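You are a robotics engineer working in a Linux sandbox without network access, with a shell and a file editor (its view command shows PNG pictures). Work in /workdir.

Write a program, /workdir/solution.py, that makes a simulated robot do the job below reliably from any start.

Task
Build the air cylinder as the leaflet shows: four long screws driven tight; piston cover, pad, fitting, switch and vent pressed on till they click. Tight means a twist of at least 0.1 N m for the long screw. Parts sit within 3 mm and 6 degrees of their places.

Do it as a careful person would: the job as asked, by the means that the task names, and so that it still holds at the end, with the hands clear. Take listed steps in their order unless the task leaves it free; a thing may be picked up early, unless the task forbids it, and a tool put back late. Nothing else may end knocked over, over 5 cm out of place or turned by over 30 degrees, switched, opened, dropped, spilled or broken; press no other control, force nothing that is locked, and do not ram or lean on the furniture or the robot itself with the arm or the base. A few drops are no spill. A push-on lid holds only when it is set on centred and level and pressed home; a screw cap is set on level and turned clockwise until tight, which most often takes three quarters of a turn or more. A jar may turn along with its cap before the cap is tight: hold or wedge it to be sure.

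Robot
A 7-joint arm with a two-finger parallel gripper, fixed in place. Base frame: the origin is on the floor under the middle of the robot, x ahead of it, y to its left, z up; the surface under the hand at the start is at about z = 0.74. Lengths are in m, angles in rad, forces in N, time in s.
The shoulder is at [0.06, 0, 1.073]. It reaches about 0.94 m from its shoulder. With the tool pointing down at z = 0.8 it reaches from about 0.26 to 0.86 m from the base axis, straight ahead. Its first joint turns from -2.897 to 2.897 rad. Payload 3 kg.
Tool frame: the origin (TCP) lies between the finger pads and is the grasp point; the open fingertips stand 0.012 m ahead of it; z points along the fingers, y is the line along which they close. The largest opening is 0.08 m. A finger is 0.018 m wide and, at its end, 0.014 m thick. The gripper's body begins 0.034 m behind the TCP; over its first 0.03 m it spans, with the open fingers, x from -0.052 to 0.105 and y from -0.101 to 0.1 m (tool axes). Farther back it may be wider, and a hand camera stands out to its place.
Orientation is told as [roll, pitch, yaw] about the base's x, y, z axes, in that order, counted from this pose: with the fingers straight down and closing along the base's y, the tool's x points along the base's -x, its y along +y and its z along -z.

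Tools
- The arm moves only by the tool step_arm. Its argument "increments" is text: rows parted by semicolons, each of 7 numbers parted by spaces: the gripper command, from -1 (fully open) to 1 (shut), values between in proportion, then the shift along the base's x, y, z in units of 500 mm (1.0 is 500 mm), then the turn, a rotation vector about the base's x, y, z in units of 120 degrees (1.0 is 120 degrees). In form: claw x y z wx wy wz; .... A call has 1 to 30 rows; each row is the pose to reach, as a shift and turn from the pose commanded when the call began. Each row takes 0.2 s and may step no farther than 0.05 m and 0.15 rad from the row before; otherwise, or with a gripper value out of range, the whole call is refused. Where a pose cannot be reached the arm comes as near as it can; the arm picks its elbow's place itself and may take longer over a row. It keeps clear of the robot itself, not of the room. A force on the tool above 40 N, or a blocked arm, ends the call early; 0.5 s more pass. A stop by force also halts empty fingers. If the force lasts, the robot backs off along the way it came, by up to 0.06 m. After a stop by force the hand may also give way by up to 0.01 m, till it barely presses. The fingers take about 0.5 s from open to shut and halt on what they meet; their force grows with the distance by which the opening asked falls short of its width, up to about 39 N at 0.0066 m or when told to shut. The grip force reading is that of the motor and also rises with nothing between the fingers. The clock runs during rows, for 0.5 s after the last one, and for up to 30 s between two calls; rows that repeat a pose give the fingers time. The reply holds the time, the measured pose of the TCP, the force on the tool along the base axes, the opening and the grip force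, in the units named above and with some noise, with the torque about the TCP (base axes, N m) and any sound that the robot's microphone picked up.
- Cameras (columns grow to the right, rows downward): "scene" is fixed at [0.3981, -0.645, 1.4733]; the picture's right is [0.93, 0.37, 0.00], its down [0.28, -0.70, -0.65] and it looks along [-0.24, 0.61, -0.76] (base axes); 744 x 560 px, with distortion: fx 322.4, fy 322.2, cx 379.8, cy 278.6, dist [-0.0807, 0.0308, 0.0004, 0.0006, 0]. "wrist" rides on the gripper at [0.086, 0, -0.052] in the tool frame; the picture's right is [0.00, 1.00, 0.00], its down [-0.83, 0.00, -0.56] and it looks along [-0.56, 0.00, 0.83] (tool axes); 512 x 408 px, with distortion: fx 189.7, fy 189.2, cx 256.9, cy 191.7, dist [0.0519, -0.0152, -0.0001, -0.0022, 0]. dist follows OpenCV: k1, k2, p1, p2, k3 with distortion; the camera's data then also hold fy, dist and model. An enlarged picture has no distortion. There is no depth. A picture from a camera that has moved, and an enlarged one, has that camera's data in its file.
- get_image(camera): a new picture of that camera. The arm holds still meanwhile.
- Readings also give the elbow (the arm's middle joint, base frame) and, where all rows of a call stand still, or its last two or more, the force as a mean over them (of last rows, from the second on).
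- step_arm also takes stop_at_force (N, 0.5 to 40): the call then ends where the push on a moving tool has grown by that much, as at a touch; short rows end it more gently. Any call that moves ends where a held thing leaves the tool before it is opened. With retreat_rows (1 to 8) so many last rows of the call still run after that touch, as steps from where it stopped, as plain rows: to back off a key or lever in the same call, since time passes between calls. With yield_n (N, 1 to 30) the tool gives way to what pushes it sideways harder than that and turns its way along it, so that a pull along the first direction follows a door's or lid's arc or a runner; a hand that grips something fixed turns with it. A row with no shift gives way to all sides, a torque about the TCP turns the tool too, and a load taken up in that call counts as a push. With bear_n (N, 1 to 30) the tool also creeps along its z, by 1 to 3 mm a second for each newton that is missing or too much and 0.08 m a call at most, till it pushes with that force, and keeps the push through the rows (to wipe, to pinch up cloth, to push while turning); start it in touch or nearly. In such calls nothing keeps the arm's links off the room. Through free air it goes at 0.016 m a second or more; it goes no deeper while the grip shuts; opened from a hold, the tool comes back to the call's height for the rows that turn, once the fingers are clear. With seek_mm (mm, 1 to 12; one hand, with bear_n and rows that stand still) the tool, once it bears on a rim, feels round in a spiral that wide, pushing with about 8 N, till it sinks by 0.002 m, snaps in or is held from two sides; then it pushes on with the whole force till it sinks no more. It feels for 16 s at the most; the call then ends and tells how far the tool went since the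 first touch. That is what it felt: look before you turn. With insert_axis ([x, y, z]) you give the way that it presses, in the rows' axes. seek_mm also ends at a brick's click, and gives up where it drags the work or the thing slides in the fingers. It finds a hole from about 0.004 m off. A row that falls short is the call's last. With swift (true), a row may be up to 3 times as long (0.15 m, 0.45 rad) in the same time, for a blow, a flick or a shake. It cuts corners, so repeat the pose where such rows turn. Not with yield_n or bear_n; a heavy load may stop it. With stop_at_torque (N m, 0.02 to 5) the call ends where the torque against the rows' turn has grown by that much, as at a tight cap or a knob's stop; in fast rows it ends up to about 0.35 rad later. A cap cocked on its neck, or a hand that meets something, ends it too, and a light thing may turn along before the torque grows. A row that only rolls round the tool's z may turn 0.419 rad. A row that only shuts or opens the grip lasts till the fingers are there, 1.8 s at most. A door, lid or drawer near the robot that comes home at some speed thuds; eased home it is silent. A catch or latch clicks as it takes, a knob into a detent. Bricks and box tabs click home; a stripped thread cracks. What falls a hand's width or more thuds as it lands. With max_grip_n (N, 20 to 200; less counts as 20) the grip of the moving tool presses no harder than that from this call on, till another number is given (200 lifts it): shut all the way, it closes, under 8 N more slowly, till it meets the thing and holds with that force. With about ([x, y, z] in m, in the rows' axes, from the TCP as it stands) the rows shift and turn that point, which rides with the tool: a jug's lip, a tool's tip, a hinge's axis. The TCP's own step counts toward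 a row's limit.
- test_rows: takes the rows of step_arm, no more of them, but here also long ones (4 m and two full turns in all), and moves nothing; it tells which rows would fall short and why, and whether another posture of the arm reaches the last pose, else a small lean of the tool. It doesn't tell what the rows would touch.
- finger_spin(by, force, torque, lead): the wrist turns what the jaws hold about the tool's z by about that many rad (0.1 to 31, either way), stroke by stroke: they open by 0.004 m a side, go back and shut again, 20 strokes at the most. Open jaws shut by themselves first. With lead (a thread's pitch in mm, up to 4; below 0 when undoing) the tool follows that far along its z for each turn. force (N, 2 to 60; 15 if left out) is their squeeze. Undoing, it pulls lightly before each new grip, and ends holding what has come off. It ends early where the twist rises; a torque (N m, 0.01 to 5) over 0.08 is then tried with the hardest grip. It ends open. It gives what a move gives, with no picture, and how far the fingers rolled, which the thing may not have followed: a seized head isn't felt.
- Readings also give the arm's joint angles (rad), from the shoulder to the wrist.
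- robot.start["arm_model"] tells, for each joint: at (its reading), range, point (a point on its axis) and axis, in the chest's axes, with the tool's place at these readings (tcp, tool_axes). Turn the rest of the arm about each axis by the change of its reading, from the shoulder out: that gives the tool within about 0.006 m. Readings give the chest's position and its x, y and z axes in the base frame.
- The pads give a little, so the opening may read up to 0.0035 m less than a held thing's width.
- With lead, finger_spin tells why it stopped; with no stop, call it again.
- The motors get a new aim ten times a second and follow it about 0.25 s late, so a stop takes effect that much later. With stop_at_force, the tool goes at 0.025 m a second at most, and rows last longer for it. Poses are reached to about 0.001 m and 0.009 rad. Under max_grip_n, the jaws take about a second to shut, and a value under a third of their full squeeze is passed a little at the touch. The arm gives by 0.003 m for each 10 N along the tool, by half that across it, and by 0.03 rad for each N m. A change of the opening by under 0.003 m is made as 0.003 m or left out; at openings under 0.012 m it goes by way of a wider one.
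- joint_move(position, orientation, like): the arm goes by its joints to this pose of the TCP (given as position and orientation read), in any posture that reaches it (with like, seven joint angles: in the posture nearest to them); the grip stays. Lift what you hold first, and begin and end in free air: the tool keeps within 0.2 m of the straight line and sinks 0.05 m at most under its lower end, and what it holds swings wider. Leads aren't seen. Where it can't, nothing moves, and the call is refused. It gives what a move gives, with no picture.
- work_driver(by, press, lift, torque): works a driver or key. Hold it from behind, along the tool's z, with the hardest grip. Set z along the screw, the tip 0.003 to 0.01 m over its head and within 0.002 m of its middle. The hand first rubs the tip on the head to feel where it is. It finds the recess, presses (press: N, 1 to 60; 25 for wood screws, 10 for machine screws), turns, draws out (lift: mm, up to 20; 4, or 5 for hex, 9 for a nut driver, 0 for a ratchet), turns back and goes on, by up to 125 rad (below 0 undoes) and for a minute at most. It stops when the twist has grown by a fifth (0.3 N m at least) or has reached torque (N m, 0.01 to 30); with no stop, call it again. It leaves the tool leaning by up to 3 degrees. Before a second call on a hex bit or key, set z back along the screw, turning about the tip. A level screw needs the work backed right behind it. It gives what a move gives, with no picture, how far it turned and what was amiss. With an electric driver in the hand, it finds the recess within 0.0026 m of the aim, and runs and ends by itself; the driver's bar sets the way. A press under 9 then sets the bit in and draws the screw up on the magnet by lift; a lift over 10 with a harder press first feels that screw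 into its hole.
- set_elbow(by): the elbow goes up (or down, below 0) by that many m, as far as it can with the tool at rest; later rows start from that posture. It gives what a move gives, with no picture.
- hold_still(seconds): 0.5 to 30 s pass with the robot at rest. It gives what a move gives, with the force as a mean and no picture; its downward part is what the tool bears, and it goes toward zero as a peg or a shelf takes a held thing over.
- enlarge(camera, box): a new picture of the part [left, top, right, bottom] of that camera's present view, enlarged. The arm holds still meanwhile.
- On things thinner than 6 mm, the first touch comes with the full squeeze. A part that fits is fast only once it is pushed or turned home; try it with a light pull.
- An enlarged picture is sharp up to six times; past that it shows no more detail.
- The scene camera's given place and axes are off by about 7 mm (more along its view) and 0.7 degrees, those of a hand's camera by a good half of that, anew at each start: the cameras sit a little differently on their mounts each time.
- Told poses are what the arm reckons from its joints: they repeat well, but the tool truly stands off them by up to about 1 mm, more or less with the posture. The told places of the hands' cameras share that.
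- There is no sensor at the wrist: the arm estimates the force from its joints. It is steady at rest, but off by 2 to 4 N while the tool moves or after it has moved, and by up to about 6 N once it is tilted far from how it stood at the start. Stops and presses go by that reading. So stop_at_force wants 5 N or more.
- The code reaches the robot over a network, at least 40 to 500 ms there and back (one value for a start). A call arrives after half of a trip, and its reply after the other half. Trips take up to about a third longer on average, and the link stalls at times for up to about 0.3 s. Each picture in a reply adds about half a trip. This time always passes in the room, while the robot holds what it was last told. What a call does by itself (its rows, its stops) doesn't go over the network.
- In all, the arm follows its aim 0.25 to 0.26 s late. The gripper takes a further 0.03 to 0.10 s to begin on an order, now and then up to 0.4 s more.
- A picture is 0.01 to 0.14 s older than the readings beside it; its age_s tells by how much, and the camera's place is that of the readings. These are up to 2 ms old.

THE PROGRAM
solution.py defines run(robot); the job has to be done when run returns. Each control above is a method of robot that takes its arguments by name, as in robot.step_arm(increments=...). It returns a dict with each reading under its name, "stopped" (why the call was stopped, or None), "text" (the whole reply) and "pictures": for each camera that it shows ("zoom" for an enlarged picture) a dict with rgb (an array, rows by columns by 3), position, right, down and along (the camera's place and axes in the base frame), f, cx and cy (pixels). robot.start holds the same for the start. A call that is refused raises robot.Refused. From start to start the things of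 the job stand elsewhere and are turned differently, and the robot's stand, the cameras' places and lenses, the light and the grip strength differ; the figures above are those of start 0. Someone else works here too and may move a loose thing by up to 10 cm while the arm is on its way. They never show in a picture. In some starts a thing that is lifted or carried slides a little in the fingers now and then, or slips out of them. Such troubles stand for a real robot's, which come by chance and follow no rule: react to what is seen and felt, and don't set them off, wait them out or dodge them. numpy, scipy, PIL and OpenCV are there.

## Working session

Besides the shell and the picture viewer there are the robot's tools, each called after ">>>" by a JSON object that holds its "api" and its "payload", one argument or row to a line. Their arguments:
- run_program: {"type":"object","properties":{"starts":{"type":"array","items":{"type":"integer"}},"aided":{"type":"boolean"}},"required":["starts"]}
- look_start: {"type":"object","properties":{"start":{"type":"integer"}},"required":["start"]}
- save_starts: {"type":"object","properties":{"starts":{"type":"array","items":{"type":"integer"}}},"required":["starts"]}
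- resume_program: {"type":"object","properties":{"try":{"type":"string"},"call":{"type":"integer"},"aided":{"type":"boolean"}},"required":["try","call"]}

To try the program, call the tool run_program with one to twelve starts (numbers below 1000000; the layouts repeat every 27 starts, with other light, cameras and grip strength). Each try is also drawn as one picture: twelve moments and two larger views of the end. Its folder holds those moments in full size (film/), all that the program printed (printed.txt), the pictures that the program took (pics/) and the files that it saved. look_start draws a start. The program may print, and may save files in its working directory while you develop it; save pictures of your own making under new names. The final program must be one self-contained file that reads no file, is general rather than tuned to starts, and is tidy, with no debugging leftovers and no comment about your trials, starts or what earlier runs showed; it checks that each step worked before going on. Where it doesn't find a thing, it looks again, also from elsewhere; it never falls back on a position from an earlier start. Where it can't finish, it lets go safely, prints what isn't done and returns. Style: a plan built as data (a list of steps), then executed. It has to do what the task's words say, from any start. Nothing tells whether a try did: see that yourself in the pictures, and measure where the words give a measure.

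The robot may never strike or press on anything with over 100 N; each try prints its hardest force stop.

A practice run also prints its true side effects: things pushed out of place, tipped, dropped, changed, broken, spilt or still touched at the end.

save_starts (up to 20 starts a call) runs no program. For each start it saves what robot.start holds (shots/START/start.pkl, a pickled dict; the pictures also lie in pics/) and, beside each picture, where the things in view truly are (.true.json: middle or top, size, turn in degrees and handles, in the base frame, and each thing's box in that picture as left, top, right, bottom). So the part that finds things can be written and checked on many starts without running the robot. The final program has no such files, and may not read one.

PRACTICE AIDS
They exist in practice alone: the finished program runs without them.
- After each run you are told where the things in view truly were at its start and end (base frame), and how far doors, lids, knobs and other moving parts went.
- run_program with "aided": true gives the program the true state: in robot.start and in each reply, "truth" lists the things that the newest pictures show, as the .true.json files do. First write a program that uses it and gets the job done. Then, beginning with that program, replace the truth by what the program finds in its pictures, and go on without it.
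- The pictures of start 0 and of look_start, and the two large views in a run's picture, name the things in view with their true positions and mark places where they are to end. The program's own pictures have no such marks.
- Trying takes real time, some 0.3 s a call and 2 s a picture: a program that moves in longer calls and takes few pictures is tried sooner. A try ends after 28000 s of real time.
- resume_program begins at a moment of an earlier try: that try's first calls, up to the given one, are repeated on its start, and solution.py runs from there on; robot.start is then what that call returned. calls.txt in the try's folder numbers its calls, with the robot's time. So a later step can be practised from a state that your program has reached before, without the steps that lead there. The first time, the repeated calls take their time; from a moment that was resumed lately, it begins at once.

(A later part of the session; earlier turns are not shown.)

```bash
cd /workdir; cat dev/src/45_finding.py dev/src/50_arm.py
```

```text
# ---------------------------------------------------------------- finding things by their paints

@lru_cache
def probes(kind):
    """Points on a kind's skin, by paint, and points just off it, where its paints should not show."""
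    shape, rng = kind.shape, np.random.default_rng(0)
    gap, count = 6 * MM + 0.015 * shape.radius, int(120 + 2e4 * shape.radius ** 2)
    on = {str(paint): rng.permutation(shape.skin[shape.paints == paint])[:count] for paint in np.unique(shape.paints)}
    corners = np.vstack([shape.edges(shape.centre + way, 2 * MM)[0] for way in [*np.eye(3), *-np.eye(3)]])
    around = corners[rng.integers(len(corners), size=4000)] + gap * unit(rng.normal(size=(4000, 3)))
    return on, around[shape.distance(around) > 0.7 * gap][:count + 150]


def paint_score(on, around, weights=None):
    """High only where each paint shows on the thing and none of them around it."""
    return np.sqrt(np.exp(np.average(np.log(np.array(on) + 0.03), 0, weights)) * np.maximum(1 - around, 0))


class PaintTest:
    """Tells how well the colours in some views bear out poses near that of a thing."""

    def __init__(self, thing, views, screens):
        on, around = probes(thing.kind)
        self.groups = [([paint], []) for paint in on] + [(list(on), [])]
        for view in views:
            eye, near = view.camera[:3, 3], in_line(screens, thing, view)
            for (_, group), points in zip(self.groups, [*on.values(), around]):
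                far = apply(thing.pose, points)
                if points is around:
                    far = eye + (far - eye) * (eye[2] - BENCH_Z) / np.maximum(eye[2] - far[:, 2:], 0.02)
                seen = ~thing.hides(far, eye) & view.shows(far, near)
                if seen.any():
                    group.append((view, points[seen]))

    def scores(self, poses):
        means = []
        for paints, group in self.groups:
            total, count = np.zeros(len(poses)), 8
            for view, points in group:
                seen = inverse(view.camera) @ np.array(poses)
                pixels = view.project(points @ seen[:, :3, :3].transpose(0, 2, 1) + seen[:, None, :3, 3])
                weight = sample(view.clear, pixels)
                total += (weight * np.max([sample(view.likeness(paint), pixels) for paint in paints], 0)).sum(1)
                count = count + 0.7 * weight.sum(1) + 0.3 * len(points)
            means.append(total / count)
        weights = [min(20, 0.1 + sum(len(points) for _, points in group)) for _, group in self.groups[:-1]]
        return paint_score(means[:-1], means[-1], weights)


def slide_to_fit(thing, views, screens):
    """The thing slid and turned on the bench till its paints fit best."""
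    rng, radius = np.random.default_rng(0), thing.kind.shape.radius
    scale = 2 * MM + 0.12 * radius
    while scale > 0.7 * MM:
        moves = rng.normal(size=(120, 6)) * scale * np.array([1, 1, 0, 0, 0, 1 / radius])
        poses = [thing.pose] + [nudged(thing.pose, move, thing.centre) for move in moves]
        thing = Thing(thing.kind, poses[PaintTest(thing, views, screens).scores(poses).argmax()])
        scale *= 0.65
    return thing


class Sweep:
    """The paints in some views, laid on level grids about a pose on the bench."""
    CELL, LEVEL = 2.5 * MM, 6 * MM

    def __init__(self, views, middle, reach, known=(), fallen=()):
        self.views, self.known, self.fallen, self.layers = [view.beside(known) for view in views], known, fallen, {}
        self.count = np.ceil(2 * np.array(reach) / self.CELL).astype(int)
        self.corner = middle @ pose([-reach[0], -reach[1], 0])

    def layer(self, paint, level):
        """The mean likeness to a paint over the views; for paint None, how many views there are."""
        if (paint, level) not in self.layers:
            total = 0
            for view in self.views:
                t = inverse(view.camera) @ shifted(self.corner, UP * level * self.LEVEL)
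                lens = np.array([[view.f, 0, view.centre[0]], [0, view.f, view.centre[1]], [0, 0, 1]])
                image = view.clear * (view.likeness(paint) if paint else 1)
                total = total + cv2.warpPerspective(image, lens @ (t[:3, [0, 1, 3]] * [self.CELL, self.CELL, 1]),
                                                    tuple(self.count), flags=cv2.INTER_LINEAR | cv2.WARP_INVERSE_MAP)
            self.layers[paint, level] = (total + 0.01) / (self.layer(None, level) + 0.1) if paint else total
        return self.layers[paint, level]

    @cached_property
    def bare(self):
        """The contours of the stretches of bare bench."""
        blue = cv2.morphologyEx((self.layer("bench", 0) > 0.4).astype(np.uint8), cv2.MORPH_OPEN, np.ones((5, 5)))
        contours = cv2.findContours(blue, cv2.RETR_EXTERNAL, cv2.CHAIN_APPROX_SIMPLE)[0]
        return [contour for contour in contours if cv2.contourArea(contour) > 0.002 / self.CELL ** 2]

    @cached_property
    def bench(self):
        """1 on the grid within the bench's outline and a little beyond, else 0."""
        within = np.zeros(self.count[::-1], np.uint8)
        if self.bare:
            cv2.fillConvexPoly(within, cv2.convexHull(np.vstack(self.bare)), 1)
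        return cv2.dilate(within, np.ones((7, 7)))

    def outline(self):
        """The corners of the bench's largest bare stretch, in the base frame."""
        cells = cv2.convexHull(max(self.bare, key=cv2.contourArea))[:, 0]
        return apply(self.corner, np.c_[cells, np.zeros(len(cells))] * self.CELL)

    def on_bench(self, point):
        column, row = np.clip(apply(inverse(self.corner), point)[:2] / self.CELL, 0, self.count - 1).astype(int)
        return self.bench[row, column] > 0

    def mean_over(self, paints, points, stride):
        """For each place on the grid: the paints' mean likeness at points that are counted from it."""
        nx, ny = self.count
        total = np.zeros((ny, nx), np.float32)[::stride, ::stride].copy()
        for x, y, level in np.round(points / [self.CELL, self.CELL, self.LEVEL]).astype(int):
            for paint in paints:
                part = self.layer(paint, level)[max(y, y % stride)::stride, max(x, x % stride)::stride]
                room = total[max(0, -(y // stride)):, max(0, -(x // stride)):]
                rows, columns = np.minimum(part.shape, room.shape)
                room[:rows, :columns] += part[:rows, :columns]
        return total / max(len(points), 1)

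    def guesses(self, kind):
        """The places where a thing of a kind may be, by its paints alone; the likeliest first."""
        on, around = probes(kind)
        peaks = []
        for rest in [*kind.rests, *(kind.tumbles if kind in self.fallen else ())]:
            rest = shifted(rest, -flat(apply(rest, kind.shape.centre)))
            ground = apply(rest, around)
            ground = ground[(ground[:, 2] > 0) & ~Thing(kind, rest).hides(ground - UP, UP * 9)]
            groups = [([paint], apply(rest, points[:60 // len(on)])) for paint, points in on.items()]
            groups.append((list(on), ground[:30]))
            extent = np.linalg.norm(apply(rest, kind.shape.skin)[:, :2], axis=1).max()
            stride = max(1, round(extent / 12 / self.CELL))
            margin = 1 + 2 * int(max(0, extent - 0.1) / self.CELL)
            within = cv2.erode(self.bench, np.ones((margin, margin)))[::stride, ::stride]
            folds = kind.folds if abs(rest[2, 2]) > 0.9 else 1
            for yaw in np.arange(0, 2 * np.pi / folds, np.clip(8 * MM / extent, 0.1, 0.3)) if folds else [0]:
                spin = pose(rot=turn(UP * yaw))
                means = [self.mean_over(paints, apply(spin, points), stride) for paints, points in groups]
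                score = paint_score(means[:-1], means[-1]) * within
                tops = (score >= cv2.dilate(score, np.ones((7, 7)))) & (score > 0.35)
                peaks += [(score[row, column], np.array([column, row, 0]) * stride * self.CELL, spin @ rest)
                          for row, column in np.argwhere(tops)]
        peaks.sort(key=lambda peak: -peak[0])
        return (Thing(kind, self.corner @ shifted(rest, place)) for _, place, rest in peaks[:1500])

    def spots(self, kinds, count):
        """Where on the bench the paints of the kinds show most, apart from the known things."""
        paints = {paint for kind in kinds for paint in probes(kind)[0]}
        showing = np.max([self.layer(paint, 1) for paint in paints], 0) * cv2.erode(self.bench, np.ones((15, 15)))
        showing = cv2.GaussianBlur(showing, (0, 0), 2.5)
        for _ in range(count):
            _, most, _, cell = cv2.minMaxLoc(showing)
            if most > 0.2:
                yield apply(self.corner, np.r_[cell, 0] * self.CELL)
            cv2.circle(showing, cell, int(0.07 / self.CELL), 0, -1)


def alike(a, b):
    """Whether two poses of a thing lie so near that fitting leads from one to the other."""
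    across, _, along = (a.pose[:3, :3] * b.pose[:3, :3]).sum(0)
    return (length(a.centre - b.centre) < 6 * MM + 0.5 * a.kind.shape.radius
            and (abs(along) if a.kind.flips else along) > 0.8 and [1, across, abs(across)][a.kind.folds] > 0.8)


def clash(a, b):
    """Whether two things would take up the same room."""
    if length(a.centre - b.centre) > a.kind.shape.radius + b.kind.shape.radius:
        return False
    a, b = sorted([a, b], key=lambda thing: thing.kind.shape.radius)
    return (b.distance(a.skin[::3]) < 0).mean() > 0.3


def resting_spread(kind, shift):
    return [shift, shift, kind.rise, kind.lean, kind.lean, min(0.15, 1.5 * shift / kind.shape.radius)]


def verified(thing, views, spread, screens):
    """A thing measured in some views, as (score, thing): how well edges and paints bear it out."""
    thing, support = measure(thing, views, spread, screens)
    return support * PaintTest(thing, views, screens).scores([thing.pose])[0], thing


def findings(kind, sweep, count=3):
    """The likeliest places of things of a kind beside the known ones, each as (score, thing)."""
    guesses, known, count = [], sweep.known, count + len(kind.tumbles) * (kind in sweep.fallen)
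    for guess in sweep.guesses(kind):
        if not any(alike(guess, other) for other in guesses) and not any(clash(guess, other) for other in known):
            guesses.append(guess)
            if len(guesses) == 3 * count:
                break
    slid = []
    for guess in guesses:
        views = [view for view in sweep.views if view.shows(guess.skin[::7]).mean() > 0.15]
        guess = slide_to_fit(guess, views, known)
        if views and sweep.on_bench(guess.centre):
            slid.append((PaintTest(guess, views, known).scores([guess.pose])[0], guess, views))
    found = []
    for _, guess, views in sorted(slid, key=lambda entry: -entry[0])[:count]:
        score, thing = verified(guess, views, resting_spread(kind, 2.5 * MM), known)
        found.append((score * (0.9 if thing.tumbled else 1), thing))
    return sorted(found, key=lambda finding: -finding[0])


def identify(kinds, views, middle, reach, known, fallen, least):
    """The things of the listed kinds that the views show beside the known ones, within a reach
    of a pose. Where two kinds fit the same spot, the better fit takes it."""
    wanted, found = list(kinds), []
    for _ in range(2):
        sweep = Sweep(views, middle, reach, known + found, fallen)
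        options = [finding for kind in dict.fromkeys(wanted) for finding in findings(kind, sweep, 2 + wanted.count(kind))]
        for score, thing in sorted(options, key=lambda option: -option[0]):
            if score > least and thing.kind in wanted and not any(clash(thing, other) for other in known + found):
                wanted.remove(thing.kind)
                found.append(thing)
                NOTE("  found", thing.kind.name, score=score, at=thing.centre / MM)
    return found


def contents(rack, views):
    """The things that belong to a piece of furniture, the way round that fits the views."""
    ways = [[Thing(kind, rack.pose @ spin @ place) for kind, place in FURNITURE[rack.kind]]
            for spin in rack.kind.likenesses()]
    return max(ways, key=lambda things: sum(PaintTest(thing, views, [rack]).scores([thing.pose])[0] for thing in things))


# ---------------------------------------------------------------- the arm

class Chain:
    """The arm's kinematics."""

    def __init__(self, start):
        model = start["arm_model"]
        chest = pose(start["chest position"], np.array(start["chest axes"]).T)
        self.at = np.array(model["at"])
        self.low, self.high = np.array(model["range"]).T + [[0.04], [-0.04]]
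        self.low[3] = 0.5
        self.points = apply(chest, model["point"])
        self.axes = unit(np.array(model["axis"]) @ chest[:3, :3].T)
        self.tool = chest @ pose(model["tcp"], Rotation.from_matrix(np.array(model["tool_axes"]).T).as_matrix())
        self.shoulder = self.points[0]

    def forward(self, q):
        """The tool's pose, and each joint's point and axis."""
        rot, shift = np.eye(3), np.zeros(3)
        points, axes = np.empty((7, 3)), np.empty((7, 3))
        for k in range(7):
            points[k], axes[k] = rot @ self.points[k] + shift, rot @ self.axes[k]
            rot = rot @ turn(self.axes[k] * (q[k] - self.at[k]))
            shift = points[k] - rot @ self.points[k]
        return pose(shift, rot) @ self.tool, points, axes

    def balls(self, q):
        """Balls that hold the wrist and the forearm: their centres and radii."""
        _, points, axes = self.forward(q)
        wrist, fore, side, motor = points[4], axes[4], axes[5], points[6] - 0.107 * axes[6]
        balls = [(motor, 0.052), (motor - 0.04 * axes[6], 0.052), ((motor + wrist) / 2, 0.055), (wrist, 0.062),
                 (wrist + 0.07 * side, 0.062), (wrist + 0.08 * side - 0.08 * fore, 0.05),
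                 (wrist + 0.06 * side - 0.16 * fore, 0.05), (wrist - 0.25 * fore, 0.075), (points[3], 0.1)]
        return np.array([centre for centre, _ in balls]), np.array([radius for _, radius in balls])

    def strain(self, q):
        """How awkward a posture is: joints near their ends, the elbow or wrist swung out."""
        share = (2 * q - self.low - self.high) / (self.high - self.low)
        return (share ** 8).sum(-1) + 0.15 * q[..., 2] ** 2 + 0.03 * q[..., 4] ** 2

    def solve(self, goal, q, relax=False):
        """The posture near q with the tool at goal, or None. With relax it eases the strain, too."""
        q = np.array(q, float)
        for k in range(50):
            tool, points, axes = self.forward(q)
            error = np.r_[goal[:3, 3] - tool[:3, 3], 0.3 * rotvec_of(goal[:3, :3] @ tool[:3, :3].T)]
            easing = relax and k < 25
            if length(error) < 2e-4 and not easing:
                return q
            jacobian = np.hstack([np.cross(axes, tool[:3, 3] - points), 0.3 * axes]).T
            pull = -0.3 * (self.strain(q + 1e-4 * np.eye(7)) - self.strain(q)) / 1e-4 if easing else np.zeros(7)
            for _ in range(2):
                step = pull + jacobian.T @ np.linalg.solve(jacobian @ jacobian.T + 1e-4 * np.eye(6),
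                                                           error - jacobian @ pull)
                stuck = ((q <= self.low) & (step < 0)) | ((q >= self.high) & (step > 0))
                if not stuck.any():
                    break
                jacobian[:, stuck], pull[stuck] = 0, 0
            q = np.clip(q + step / max(1, np.abs(step).max() / 0.4), self.low, self.high)
        return None

    def may_reach(self, goal):
        return length(goal[:3, 3] - 0.21 * goal[:3, 2] - self.shoulder) < 0.81

    def postures(self, goal):
        """Postures with the tool at goal, the easiest first."""
        if not self.may_reach(goal):
            return []
        found = []
        for roll in (0.0,) if goal[2, 2] < -0.9 else (0.0, -1.4, 1.4):
            seed = np.array([heading(goal[:3, 3] - 0.2 * goal[:3, 2] - self.shoulder), 0.3, 0, 1.9, roll, 1.0, 0])
            tool = self.forward(seed)[0]
            across = tool[:3, :3].T @ turn_between(goal[:3, 2], tool[:3, 2]) @ goal[:3, 0]
            middle = (self.low[6] + self.high[6]) / 2
            seed[6] = np.clip(middle + wrap(heading(across) - middle), self.low[6], self.high[6])
            q = self.solve(goal, seed, relax=True)
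            if q is not None and all(length(q - other) > 0.3 for other in found):
                found.append(q)
        return sorted(found, key=self.strain)


class Arm:
    """Moves the tool and keeps the latest readings."""

    def __init__(self, robot):
        self.robot = robot
        self.chain = Chain(robot.start)
        self.claw = -1.0
        self.offset = np.zeros(3)
        self.sounds = ""            # what the microphone has picked up since this was last emptied
        self.read(robot.start)

    def read(self, reply):
        rot = Rotation.from_euler("xyz", reply["orientation"]).as_matrix() @ TOOL_DOWN
        self.tool = pose(reply["position"] - self.offset, rot)
        self.joints = np.array(reply["joint angles"])
        self.opening = reply["gripper_width"]
        self.force, self.twist = np.array(reply["ft_force"]), reply["moment"][2]
        self.stopped = reply.get("stopped")
        self.sounds += f" {reply.get('heard', '')}"

    def rows(self, steps, **options):
        """One call of step_arm; the steps are shifts and turns from the pose at its start."""
        scaled = np.array(steps) / np.repeat([0.5, 120 * DEG], 3)
        text = "; ".join(" ".join(f"{value:.6f}" for value in [self.claw, *row]) for row in scaled)
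        self.read(self.robot.step_arm(increments=text, **options))

    def move(self, *goals, speed=0.23, **options):
        """Goes straight from goal to goal, at one speed or one for each. Returns whether it got there."""
        path = [self.tool]
        for goal, pace in zip(goals, np.broadcast_to(speed, len(goals))):
            start = path[-1]
            count = max(length(goal[:3, 3] - start[:3, 3]) / (0.2 * pace),
                        length(rotvec_of(goal[:3, :3] @ start[:3, :3].T)) / 0.13)
            path += [blend(start, goal, share) for share in np.linspace(0, 1, int(count + 1.98))[1:]]
        for first in range(1, len(path), 30):
            self.rows([np.r_[t[:3, 3] - self.tool[:3, 3], rotvec_of(t[:3, :3] @ self.tool[:3, :3].T)]
                       for t in path[first:first + 30]], **options)
            if self.stopped:
                return False
        return True

    def swing(self, goal, joints):
        """Goes to a pose by the joints or, if the robot refuses that, by rows along the same way."""
        angles = Rotation.from_matrix(goal[:3, :3] @ TOOL_DOWN).as_euler("xyz")
        try:
            self.read(self.robot.joint_move(position=goal[:3, 3].tolist(), orientation=angles.tolist(),
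                                            like=joints.tolist()))
        except self.robot.Refused:
            self.move(*[self.chain.forward(q)[0] for q in np.linspace(self.joints, joints, 6)[1:]])
        return not self.stopped

    def aim_fingers(self, opening):
        """Sets the opening that the fingers take with the next move."""
        self.claw = 1 - 2 * min(opening, WIDE_OPEN) / WIDE_OPEN

    def fingers(self, opening):
        self.aim_fingers(opening)
        self.rows([np.zeros(6)])

    def bear_down(self, force, **options):
        """Creeps straight down till the tool pushes with a force, and keeps that up for a while."""
        self.rows([np.zeros(6)] * 8, bear_n=force, insert_axis=[0, 0, -1], **options)


def told_pose(picture):
    axes = np.stack([picture["right"], picture["down"], picture["along"]], 1)
    return pose(picture["position"], Rotation.from_matrix(axes).as_matrix())


class Camera:
    """The wrist camera."""
    PITCH = 34.16 * DEG
    AXES = turn(-EY * PITCH) @ turn(UP * np.pi / 2)

    def __init__(self, arm):
        self.arm = arm
        self.lens = arm.robot.start["pictures"]["wrist"]
        self.told_mount = pose(apply(inverse(arm.tool), self.lens["position"]), self.AXES)
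        self.error = pose()         # where the camera truly is, seen from where it is told to be
        self.bench = None
        self.pairs = []             # readings of the tool, each with the camera's told pose

    @property
    def mount(self):
        return self.told_mount @ self.error

    def box(self, points):
        """The part of the picture that holds the points."""
        lens = self.lens
        size = np.array(lens["rgb"].shape[1::-1])
        seen = apply(inverse(self.arm.tool @ self.mount), points)
        rays = np.clip(seen[:, :2] / np.maximum(seen[:, 2:], 1e-3), -1.3, 1.3)
        matrix = np.array([[lens["f"], 0, lens["cx"]], [0, lens.get("fy", lens["f"]), lens["cy"]], [0, 0, 1]])
        pixels = cv2.projectPoints(np.c_[rays, np.ones(len(rays))], np.zeros(3), np.zeros(3), matrix,
                                   np.array(lens.get("dist", np.zeros(5)), float))[0][:, 0]
        low, high = np.clip([pixels.min(0), pixels.max(0)], 0, size)
        half = size / 2 * np.clip(((high - low) / size).max(), 1 / 6, 1)
        middle = np.clip((low + high) / 2, half, size - half)
        return [int(round(value)) for value in [*(middle - half), *(middle + half)]]

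    def look(self, points, margin=10 * MM):
        """An enlarged view of the points and a margin about them."""
        points = np.vstack([np.atleast_2d(points) + margin * way for way in [*np.eye(3), *-np.eye(3)]])
        picture = self.arm.robot.enlarge(camera="wrist", box=self.box(points))["pictures"]["zoom"]
        told = told_pose(picture)
        self.pairs.append((self.arm.tool, told))
        if self.bench is None:
            self.bench = bench_colour(picture["rgb"])
        return View(picture, told @ self.error, told @ inverse(self.told_mount), self.arm.opening, self.bench)

    def facing(self, place, target, yaw):
        """The tool's pose at which the camera stands at a place and sees the target clear of the fingers."""
        rot = turn_between(-UP, target - place) @ tool_axes(yaw, self.PITCH - 14 * DEG)
        return pose(place - rot @ self.mount[:3, 3], rot)

    def calibrate(self, sightings):
        """Finds how the camera truly sits from several (view, fixture as measured in it). Returns the fixture."""
        points = FIXTURE.shape.skin[::40]
        first = sightings[0][1]

        def misfit(x):
            error, fixture = nudged(pose(), x[:6]), nudged(first.pose, x[6:])
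            gaps = [view.project(apply(inverse(view.camera @ error) @ fixture, points))
                    - view.pixels(apply(seen.pose, points)) for view, seen in sightings]
            level = np.r_[(fixture[2, 3] - BENCH_Z) / MM, fixture[:2, 2] / 0.002]
            return np.r_[np.ravel(gaps) * 2 / len(points) ** 0.5, x[:3] / (6 * MM), x[3:6] / 0.008, level]

        x = least_squares(misfit, np.zeros(12), x_scale=MM).x
        self.error = nudged(pose(), x[:6])
        self.match_readings()
        return Thing(FIXTURE, nudged(first.pose, x[6:]))

    def match_readings(self):
        """Tells the camera's place on the tool from the level offset that the tool's readings have."""
        rows = np.vstack([np.c_[told[:3, :3] @ self.AXES.T, -np.eye(3)[:, :2]] for _, told in self.pairs])
        x = np.linalg.lstsq(rows, np.ravel([told[:3, 3] - tool[:3, 3] for tool, told in self.pairs]), rcond=None)[0]
        self.told_mount, self.arm.offset = pose(x[:3], self.AXES), np.r_[x[3:], 0]
        self.arm.tool = shifted(self.arm.tool, -self.arm.offset)
```

```bash
cd /workdir; cat dev/src/60_room.py dev/src/70_survey.py dev/src/80_grasp.py
```

```text
# ---------------------------------------------------------------- keeping clear

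@lru_cache
def hand_boxes(opening_mm):
    """The hand's boxes in the tool's frame: centres, half sizes, and which of them are fingers."""
    fingers = fingers_shape(opening_mm).solids
    boxes = [*fingers, *PALM.solids, *WRIST.solids]
    return (np.array([box.centre for box in boxes]), np.array([box.half for box in boxes]),
            np.arange(len(boxes)) < len(fingers))


def hand_lowest(tool, opening):
    """The height of the lowest corner of each of the hand's boxes."""
    centres, halves, _ = hand_boxes(round(opening / MM))
    return apply(tool, centres)[:, 2] - halves @ np.abs(tool[2, :3])


def lift_needed(tool, opening, points, margin):
    """How far above a pose the hand has to stop, as it comes straight down, to keep a margin from the
    points (its body keeps 2 mm more) and to clear the bench. Zero if it gets there."""
    centres, halves, is_finger = hand_boxes(round(opening / MM))
    lift = max(0.0, (BENCH_Z + np.where(is_finger, 1, 5) * MM - hand_lowest(tool, opening)).max() - 1e-6)
    halves = halves + margin + 2 * MM * ~is_finger[:, None]
    middles, spans = apply(tool, centres), halves @ np.abs(tool[:3, :3].T)
    x, y, z = points[points[:, 2] > (middles - spans)[:, 2].min()].T
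    box, point = np.nonzero((z > (middles - spans)[:, 2:]) & (np.abs(x - middles[:, :1]) < spans[:, :1])
                            & (np.abs(y - middles[:, 1:2]) < spans[:, 1:2]))
    local = (np.stack([x[point], y[point], z[point]], 1) - middles[box]) @ tool[:3, :3]
    enter, leave = box_crossing(local, -tool[2, :3], halves[box])
    return leave[leave > enter].max(initial=lift)


def tops(points, cell=3 * MM):
    """Of the points that stand one above the other, the highest."""
    points = points[np.argsort(-points[:, 2])]
    return points[np.unique(np.round(points[:, :2] / cell) @ [1, 10000], return_index=True)[1]]


def obstacles(things, *without):
    return tops(np.vstack([np.empty((0, 3))] + [thing.skin for thing in things if thing not in without]))


def arm_room(chain, joints, points):
    """How far the wrist and the forearm stay from the bench and the points."""
    centres, radii = chain.balls(joints)
    room = (centres[:, 2] - radii).min() - BENCH_Z
    gaps = points[points[:, 2] > BENCH_Z + room - 0.05, None] - centres
    gaps[..., 2] = np.minimum(gaps[..., 2], 0)
    return (np.linalg.norm(gaps, axis=-1) - radii).min(initial=room)


def around(points, place, radius):
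    return points[np.linalg.norm(points[:, :2] - place[:2], axis=1) < radius]


class Pilot:
    """Takes the hand, and what it holds, from place to place above the things on the bench."""
    CRUISE = 0.2

    def __init__(self, arm, things):
        self.arm, self.chain, self.things = arm, arm.chain, things
        self.load = None            # the held thing, with its pose in the tool's frame

    def load_skin(self, tool):
        return apply(tool, self.load.skin[::5]) if self.load else np.empty((0, 3))

    def height(self, tool):
        """How far above the bench the hand and its load are."""
        return min(hand_lowest(tool, self.arm.opening).min(), self.load_skin(tool)[:, 2].min(initial=9)) - BENCH_Z

    def raised(self, tool, height):
        return shifted(tool, UP * max(0.0, height - self.height(tool)))

    def lifted(self, joints, height, reach=1.0):
        """A posture with the hand raised to a height and drawn in to a reach, if the arm can do that."""
        tool = self.chain.forward(joints)[0]
        out = flat(tool[:3, 3] - self.chain.shoulder)
        higher = self.chain.solve(self.raised(shifted(tool, unit(out) * min(0.0, reach - length(out))), height), joints)
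        return joints if higher is None else higher

    def swing_is_clear(self, start, end, points):
        floor = min(self.CRUISE, *(self.height(self.chain.forward(joints)[0]) for joints in (start, end))) - 0.03
        points = points[points[:, 2] > BENCH_Z + floor - 0.03]
        for joints in np.linspace(start, end, int(np.abs(end - start).max() / 0.04) + 2):
            tool = self.chain.forward(joints)[0]
            load, near = self.load_skin(tool), around(points, tool[:3, 3], 0.3)
            if (self.height(tool) < floor or arm_room(self.chain, joints, points) < 0.02
                    or lift_needed(tool, self.arm.opening, near, 0.015) > 0
                    or (len(load) and len(near) and cKDTree(load).query(near)[0].min() < 0.02)):
                return False
        return True

    def legs(self, start, end):
        """The swing between two postures, cut into legs that keep near a straight line."""
        path = np.array([self.chain.forward(joints)[0][:3, 3] for joints in np.linspace(start, end, 9)])
        if (np.linalg.norm(path - np.linspace(path[0], path[-1], 9), axis=1).max() < 0.15
                and path[:, 2].min() > min(path[0, 2], path[-1, 2]) - 0.035):
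            return [end]
        return self.legs(start, (start + end) / 2) + self.legs((start + end) / 2, end)

    def route(self, joints, points):
        """The lowest clear way to above a posture, direct or else nearer to the shoulder:
        the pose to rise to, and the postures to swing through."""
        for detour in (False, True):
            start, end = self.arm.joints, joints
            for height in np.arange(2, 20) * self.CRUISE / 8:
                start, end = self.lifted(start, height), self.lifted(end, height)
                stops = [start, *[self.lifted(stop, height, 0.6) for stop in (start, end) if detour], end]
                swings = list(zip(stops, stops[1:]))
                if height >= self.CRUISE and all(self.swing_is_clear(*swing, points) for swing in swings):
                    return self.chain.forward(start)[0], [leg for swing in swings for leg in self.legs(*swing)]
        raise Trouble("there is no clear way for the arm")

    def require(self, arrived):
        if not arrived:
            raise Trouble(f"the arm was stopped on its way ({self.arm.stopped})")

    def travel(self, goal, joints):
        """Up, across and straight down to a pose; slowly where the hand passes close by something."""
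        arm, points = self.arm, obstacles(self.things)
        apart = inverse(goal) @ at_height(arm.tool, goal[2, 3])
        if length(apart[:3, 3]) > 12 * MM or length(rotvec_of(apart[:3, :3])) > 8 * DEG:
            there = self.chain.solve(goal, joints)
            top, legs = self.route(joints if there is None else there, points)
            self.require(top[2, 3] < arm.tool[2, 3] + 3 * MM or arm.move(top))
            for leg in legs:
                self.require(arm.swing(self.chain.forward(leg)[0], leg))
            if arm.tool[2, 3] < goal[2, 3] + 3 * MM:
                return
        level = max(arm.tool[2, 3], goal[2, 3])
        tight = goal[2, 3] + lift_needed(goal, arm.opening, around(points, goal[:3, 3], 0.2), 10 * MM)
        self.require(arm.move(at_height(arm.tool, level), at_height(goal, level), at_height(goal, min(tight, level)),
                              goal, speed=[0.1, 0.1, 0.23, 0.05]))
# ---------------------------------------------------------------- surveying the bench

class Surveyor:
    """Keeps the list of things on the bench in step with what the camera shows."""

    def __init__(self, pilot, camera):
        self.pilot, self.camera, self.things = pilot, camera, pilot.things
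        self.fixture = None
        self.built = []             # the fixture and what has been put on it
        self.fallen = set()         # the kinds of which a thing may have fallen over
        self.outline = None         # of the bench

    def loose(self, *kinds):
        """The things that can be taken: those of some kinds, or else all."""
        return [thing for thing in self.things
                if (thing.kind in kinds if kinds else thing.kind.grips) and thing not in self.built]

    def inside(self, spots):
        """How far spots lie within the bench's outline."""
        return np.array([cv2.pointPolygonTest(self.outline, tuple(spot[:2]), True) for spot in spots])

    def others(self, thing):
        return [other for other in self.things if other is not thing]

    def look_from(self, place, points, yaw):
        """A view of the points from a place, or from as near to it as the arm gets."""
        chain, target = self.pilot.chain, np.mean(points, 0)
        home = flat(chain.shoulder) + 0.48 * unit(flat(place - chain.shoulder)) + UP * place[2]
        for share in np.linspace(0, 1, 6):
            tool = self.camera.facing(place + share * (home - place), target, yaw)
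            postures = chain.postures(tool)
            if postures and chain.strain(postures[0]) < 1.5:
                self.pilot.travel(tool, postures[0])
                return self.camera.look(points)
        raise Trouble("the camera cannot get there")

    def find_fixture(self):
        """Looks down from above, and goes on toward the side where more of the bench shows."""
        shoulder = self.pilot.chain.shoulder
        yaw = heading(self.pilot.arm.tool[:3, 3] - shoulder)
        for stride in (0.6, 0.5, 0.4, 0.35, 0.3, 0.25):
            middle = pose(flat(shoulder) + UP * BENCH_Z, turn(UP * yaw)) @ pose([0.55, 0, 0])
            corners = apply(middle, [[x, y, 0] for x in (-0.24, 0.24) for y in (-0.36, 0.36)])
            view = self.look_from(apply(middle, [-0.02, 0, 0.52]), corners, yaw)
            sweep = Sweep([view], middle, (0.42, 0.5))
            for score, thing in findings(FIXTURE, sweep)[:1]:
                if score > 0.3 and view.shows(thing.skin).mean() > 0.6:
                    return thing
            right, left = np.array_split(sweep.layer("bench", 0), 2)
            yaw += stride if left.sum() > right.sum() else -stride
        raise Trouble("the fixture is not to be seen")

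    def whole_bench(self):
        """The middle of the stretch to be searched, and its reach to either side."""
        return self.fixture.pose @ pose([0, 0.05, 0]), (0.72, 0.36)

    def overviews(self, height=0.5, depth=0.0):
        """Views of the whole bench, from a row of places above it."""
        frame = self.fixture.pose
        views, row = [], np.linspace(-0.48, 0.48, 6)
        for k, x in enumerate(row if apply(inverse(frame), self.pilot.arm.tool[:3, 3])[0] < 0 else row[::-1]):
            corners = apply(frame, [[0.85 * x + dx, y, 0] for dx in (-0.3, 0.3) for y in (-0.22, 0.36)])
            place = apply(frame, [x, depth + (0.06 if k % 2 else -0.08), height])
            views.append(self.look_from(place, corners, heading(frame[:3, 1])))
        return views

    def calibrate(self):
        """Finds the fixture and, from several sides of it, how the camera sits. Returns overviews."""
        self.fixture = self.find_fixture()
        centre, corners = self.fixture.centre, self.fixture.skin[::20]
        out = unit(flat(centre - self.pilot.chain.shoulder))
        close = [self.look_from(centre + UP * 0.31 - out * back, corners, heading(out) + yaw)
                 for back, yaw in [(0.0, 100 * DEG), (0.16, 10 * DEG), (0.02, -80 * DEG)]]
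        wide = self.overviews()
        sightings = []
        for view in close + wide:
            if view.shows(self.fixture.skin).mean() > 0.9:
                seen, support = measure(self.fixture, [view], [8 * MM, 8 * MM, 5 * MM, 0.01, 0.01, 0.02])
                sightings += [(view, seen)] if support > 0.4 else []
        if len(sightings) < 3:
            raise Trouble("the fixture is not seen well enough to calibrate the camera")
        self.fixture = self.camera.calibrate(sightings)
        for view in wide:
            view.camera = view.camera @ self.camera.error
        return wide

    def closer_views(self, spot, reach, height):
        """Two views of the bench about a spot, from its left and its right."""
        out = unit(flat(spot - self.pilot.chain.shoulder))
        frame = pose(flat(spot) + UP * BENCH_Z, turn(UP * heading(out)))
        corners = apply(frame, [[x, y, 0] for x in (-reach, reach) for y in (-reach, reach)])
        return [self.look_from(apply(frame, [0, side * 0.25 * height, height]), corners, heading(out))
                for side in (-1, 1)]

    def pick_out(self, kinds, views, middle, reach):
        """Adds the things of the listed kinds that the views show, with a closer look where
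        they leave doubt. Returns the kinds that are still missing."""
        missing = list(kinds)

        def add(found):
            for thing in found:
                missing.remove(thing.kind)
                self.things.append(thing)
                self.things.extend(contents(thing, views) if thing.kind in FURNITURE else [])

        add(identify(missing, views, middle, reach, self.things, self.fallen, 0.32))
        for spot in Sweep(views, middle, reach, self.things).spots(missing, 3 + len(missing)) if missing else []:
            close = self.closer_views(spot, 0.13, 0.34)
            add(identify(missing, close, pose(spot), (0.17, 0.17), self.things, self.fallen, 0.22))
            if not missing:
                break
        return missing

    def search_bench(self, kinds, views=None):
        """Searches the whole bench, from new places each time. Returns the kinds that are still missing."""
        for height, depth in [(0.5, 0.0), (0.44, 0.14), (0.44, -0.08)]:
            if kinds:
                views = views or self.overviews(height, depth)
                kinds = self.pick_out(kinds, views, *self.whole_bench())
                views = None
        return kinds

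    def search_near(self, kinds, spot):
        """Searches about a spot, and then everywhere. Returns the kinds that are still missing."""
        spot = flat(spot) + UP * BENCH_Z
        return self.search_bench(self.pick_out(kinds, self.closer_views(spot, 0.2, 0.42), pose(spot), (0.25, 0.25)))

    def survey(self):
        views = self.overviews() if self.built else self.calibrate()
        self.things[:], self.built = [self.fixture], [self.fixture]
        self.outline = Sweep(views, *self.whole_bench()).outline()[:, :2].astype(np.float32)
        missing = self.search_bench(list(FURNITURE), views)
        if missing:
            raise Trouble(f"the {missing[0].name} is not to be seen")
        self.search_bench(LOOSE, views)

    def find_again(self, thing, views, spread):
        """A thing as the views show it, with its score: where it was or, if that fits clearly better, nearby."""
        others = self.others(thing)
        score, seen = verified(thing, views, spread, others)
        if score < 0.28:
            sweep = Sweep(views, pose(flat(thing.centre) + UP * BENCH_Z), (0.16, 0.16), others, self.fallen)
            for finding in findings(thing.kind, sweep, 2)[:1]:
                NOTE("  nearby", thing.kind.name, here=score, there=finding[0], shift=(finding[1].centre - thing.centre) / MM)
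                if finding[0] > max(0.22, score + 0.08):
                    return finding
        return score, seen

    def confirm(self, things, views, spread):
        """Measures things anew in some views, and searches for those that aren't there any more."""
        gone = []
        for thing in things:
            score, seen = self.find_again(thing, views, spread)
            NOTE("  confirm", thing.kind.name, score=score, shift=(seen.centre - thing.centre) / MM, view=views[-1] if len(views) > 1 or score < 0.15 else None, things=[seen])
            if score > 0.13:
                thing.pose = seen.pose
            else:
                gone.append(thing)
        for thing in gone:
            self.things.remove(thing)
        if gone:
            self.search_near([thing.kind for thing in gone], gone[0].centre)
        for thing in gone:
            for found in self.loose(thing.kind):
                if length(found.centre - thing.centre) < 5 * MM:
                    thing.pose, self.things[self.things.index(found)] = found.pose, thing

    def review(self, view):
        """Brings the loose things that a view shows well up to date."""
        shown = [thing for thing in self.loose() if view.shows(
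            thing.skin[thing.skin[:, 2] > thing.centre[2]], in_line(self.others(thing), thing, view)).mean() > 0.7]
        self.confirm(shown, [view], [2 * MM, 2 * MM, 0.3 * MM, 0.01, 0.01, 0.03])


# ---------------------------------------------------------------- planning a grasp

RELEASE_GAP = 3.5 * MM
HEADROOM = 0.12
MOST_SLANT = 43 * DEG
FALL_COST = 30
# The room kept round the hand, the gap between each open finger and the thing, and the cost of so little room.
CLEARANCES = [(14 * MM, 7 * MM, 0.0), (6 * MM, 6 * MM, 0.6), (3 * MM, 4 * MM, 1.5), (1 * MM, 3 * MM, 3.5)]
ROOMY = CLEARANCES[:-1]
SIGHT_LINE = unit(np.array([-86.0, 0, 55]))     # from the camera to the fingers, in the tool's frame
TILTS = np.array([tool_axes(0, tilt * DEG) for tilt in range(-180, 180, 5)])


@dataclass
class Seat:
    """Where a thing is to go."""
    poses: list                 # any of these will do
    most_fall: float            # how far it may slide down to there by itself
    mouth: float = BENCH_Z      # the height of the rim or pin that guides it
    work: tuple = ()            # the things by which the camera aims
    firm: bool = False          # the mouth bears being felt for


@dataclass
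class Grasp:
    """A way to put the fingers round a thing."""
    grip: Grip
    tool: np.ndarray
    hold: np.ndarray            # the thing's pose in the tool's frame once the fingers are shut
    cost: float


@dataclass
class Stance:
    """A pose of the tool that the arm can take, and how much there is against it."""
    tool: np.ndarray
    joints: np.ndarray
    cost: float
    opening: float
    fall: float = 0.0           # how far above its seat the held thing has to be let go


@dataclass
class Transfer:
    """A way to take a thing and to set it down."""
    thing: Thing
    grasp: Grasp
    pick: Stance
    place: Stance

    @property
    def cost(self):
        return self.pick.cost + self.place.cost


def levelled(thing):
    """A thing's pose without a lean that is too slight to be real."""
    if angle_between(thing.pose[:3, 2], UP) > 2.5 * DEG:
        return thing.pose
    return nudged(thing.pose, np.r_[0, 0, 0, np.cross(thing.pose[:3, 2], UP)], thing.centre)


def grasps(thing, yaw):
    """The ways to put the fingers round a thing from above, beginning at a yaw if it stands and is round."""
    rest = levelled(thing)
    first = heading(turn(UP * yaw)[:, 0] @ rest[:3, :3] if thing.upright else rest[2, :3])
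    for rank, grip in enumerate(thing.kind.grips):
        point, (least, most) = apply(rest, np.array(grip.point) * MM), np.sin(np.array(grip.tilts) * DEG)
        for spin in np.array(grip.spins or range(0, 360, 15 if thing.upright else 180)) * DEG:
            turned = rest @ pose(rot=turn(UP * (first + spin)))
            facing, held = (rest[:3, :3] @ turn(UP * spin), rest) if grip.spins else (turned[:3, :3], turned)
            for rot in facing @ TILTS:
                if rot[2, 2] < -np.cos(MOST_SLANT) and least < rot[2, 0] < most and abs(rot[2, 1]) < 0.4:
                    tips = 12 * MM * rot[2, 2] - 9 * MM * abs(rot[2, 0])
                    tool = at_height(pose(point - 3 * MM * rot[:, 2], rot), point[2] - grip.depth * MM - tips)
                    hold = inverse(tool) @ held
                    end_on = not thing.upright and abs(hold[:3, 2] @ SIGHT_LINE) > 0.92
                    yield Grasp(grip, tool, hold, 0.3 * rank + 2 * (1 + rot[2, 2]) + end_on)


def fingertips_on(point, yaw, tilt, side=0.0):
    """The tool's pose with the lowest edge of the fingertips on a point, which may lie to one side."""
    return pose(point, tool_axes(yaw, tilt)) @ pose([9 * MM * np.sign(tilt), side, -12 * MM])


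def is_covered(thing, things):
    """Whether another loose thing lies on a thing."""
    lifted = np.vstack([thing.skin + UP * lift for lift in (8 * MM, 16 * MM)])
    return any(other is not thing and other.kind.grips and other.centre[2] > thing.centre[2] + 2 * MM
               and other.distance(lifted).min() < -2 * MM for other in things)


class Planner:
    """Chooses grasps with which the hand keeps clear of everything, where it takes a thing and where it sets it."""

    def __init__(self, chain, things):
        self.chain, self.things = chain, things
        self.veer = 0.0             # the yaw liked best, counted from the line from the shoulder to the tool

    def liked_yaw(self, place):
        return heading(place - self.chain.shoulder) + self.veer

    def wryness(self, tool):
        return 0.12 * abs(wrap(heading(tool[:3, 1]) - np.pi / 2 - self.liked_yaw(tool[:3, 3])))

    def stance(self, tool, cost, opening, points, fall=0.0):
        """The stance at a pose from which the tool can also go straight up; None if there is none."""
        for joints in self.chain.postures(tool):
            room = arm_room(self.chain, joints, points)
            higher = self.chain.solve(shifted(tool, UP * HEADROOM), joints)
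            if room > 12 * MM and higher is not None and np.abs(higher - joints).max() < 1.2:
                strain = max(self.chain.strain(joints), self.chain.strain(higher))
                return Stance(tool, joints, cost + 1.5 * strain + max(0.0, 2 - room / 0.02), opening, fall)
        return None

    def best_stance(self, tools, opening, points, most_fall):
        """The best stance among some poses for a hand that may stop short of them by most_fall."""
        options = []
        for tool in tools:
            near, falls = around(points, tool[:3, 3], 0.2), []
            for margin, _, cost in reversed(CLEARANCES):
                fall = lift_needed(tool, opening, near, margin)
                if fall > most_fall:
                    break
                falls.append((cost + FALL_COST * fall + self.wryness(tool), fall, shifted(tool, UP * fall)))
            options += sorted(falls, key=itemgetter(0))[:1]
        best = None
        for cost, fall, tool in sorted(options, key=itemgetter(0)):
            if best and best.cost < cost + 0.25:
                break
            stance = self.stance(tool, cost, opening, points, fall)
            best = stance if stance and (not best or stance.cost < best.cost) else best
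        return best

    def place(self, grip, hold, seat, points):
        """The best stance for setting a held thing in a seat, or None."""
        tools = [tool for tool in np.array(seat.poses) @ inverse(hold) if tool[2, 2] < 0.1]
        return self.best_stance(tools, grip.width * MM + 2 * RELEASE_GAP, points, max(0.0, seat.most_fall - 1.5 * MM))

    def pushing(self, thing, opening):
        """The best stance with the fingertips on a thing's top."""
        top = flat(thing.centre) + UP * thing.skin[:, 2].max()
        for tilts in [0], [-30, 30], [-62, -70, 78]:
            tools = [fingertips_on(top, yaw * DEG, tilt * DEG) for yaw, tilt in product(range(0, 360, 15), tilts)]
            stance = self.best_stance(tools, opening, obstacles(self.things, thing), 0.0)
            if stance:
                return stance
        raise Trouble(f"the fingers cannot get at the top of the {thing.kind.name}")

    def picks(self, thing, points, clearances):
        """The grasps that keep clear of the points, the best first, each with the opening for it."""
        near, own = around(points, thing.centre, 0.2 + thing.kind.shape.radius), tops(thing.skin)
        near[near[:, 2] < thing.skin[:, 2].min() + 2 * MM, 2] -= 2.5 * MM      # what it rests on needs little margin

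        def fitted(grasp, margin, gap, cost):
            opening = min(grasp.grip.width * MM + 2 * gap, WIDE_OPEN)
            lift = lift_needed(grasp.tool, opening, near, margin)
            if lift < (grasp.grip.depth - 2) * MM:
                lift = max(lift, lift_needed(grasp.tool, opening, own, 0.3 * MM))
            if lift < (grasp.grip.depth - 2) * MM:
                tool = shifted(grasp.tool, UP * lift)
                return replace(grasp, tool=tool, hold=inverse(tool) @ grasp.tool @ grasp.hold,
                               cost=grasp.cost + cost + lift / 0.01), opening
            return None

        queue = [(grasp.cost + self.wryness(grasp.tool), number, grasp, None)
                 for number, grasp in enumerate(grasps(thing, self.liked_yaw(thing.centre)))]
        heapify(queue)
        while queue:
            cost, number, grasp, opening = heappop(queue)
            if opening:
                yield grasp, opening
            elif self.chain.may_reach(grasp.tool) and fitted(grasp, *clearances[-1]):
                grasp, opening = next(filter(None, (fitted(replace(grasp, cost=cost), *room) for room in clearances)))
                heappush(queue, (grasp.cost, number, grasp, opening))

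    def can_take(self, thing, points, clearances):
        return any(self.stance(grasp.tool, 0.0, opening, points)
                   for grasp, opening in self.picks(thing, points, clearances))

    def transfer(self, thing, seat, scene, clearances=ROOMY):
        """The best way to bring a thing to a seat among the things of a scene, or None."""
        points, places, best = obstacles(scene, thing), {}, None
        for grasp, opening in [] if is_covered(thing, scene) else self.picks(thing, points, clearances):
            grip, hold = grasp.grip, grasp.hold
            if best and grasp.cost + FALL_COST * best.place.fall + 0.25 > best.cost:
                break
            key = (grip, *np.round(hold[:3, 3] / (2 * MM)), *np.round(hold[:3, :3].ravel() * 30))
            if key not in places:
                places[key] = hold, self.place(grip, hold, seat, points)
            like, place = places[key]
            if place and (not best or grasp.cost + place.cost + 0.25 < best.cost):
                pick = self.stance(grasp.tool, grasp.cost, opening, points)
                if pick and (not best or pick.cost + place.cost < best.cost):
                    best = Transfer(thing, grasp, pick, replace(place, tool=place.tool @ like @ inverse(hold)))
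        return best

    def best_transfer(self, things, seat, scene, clearances=ROOMY):
        """The best way to bring any one of some things to a seat, or None."""
        transfers = [self.transfer(thing, seat, scene, clearances) for thing in things]
        return min(filter(None, transfers), key=attrgetter("cost"), default=None)
```

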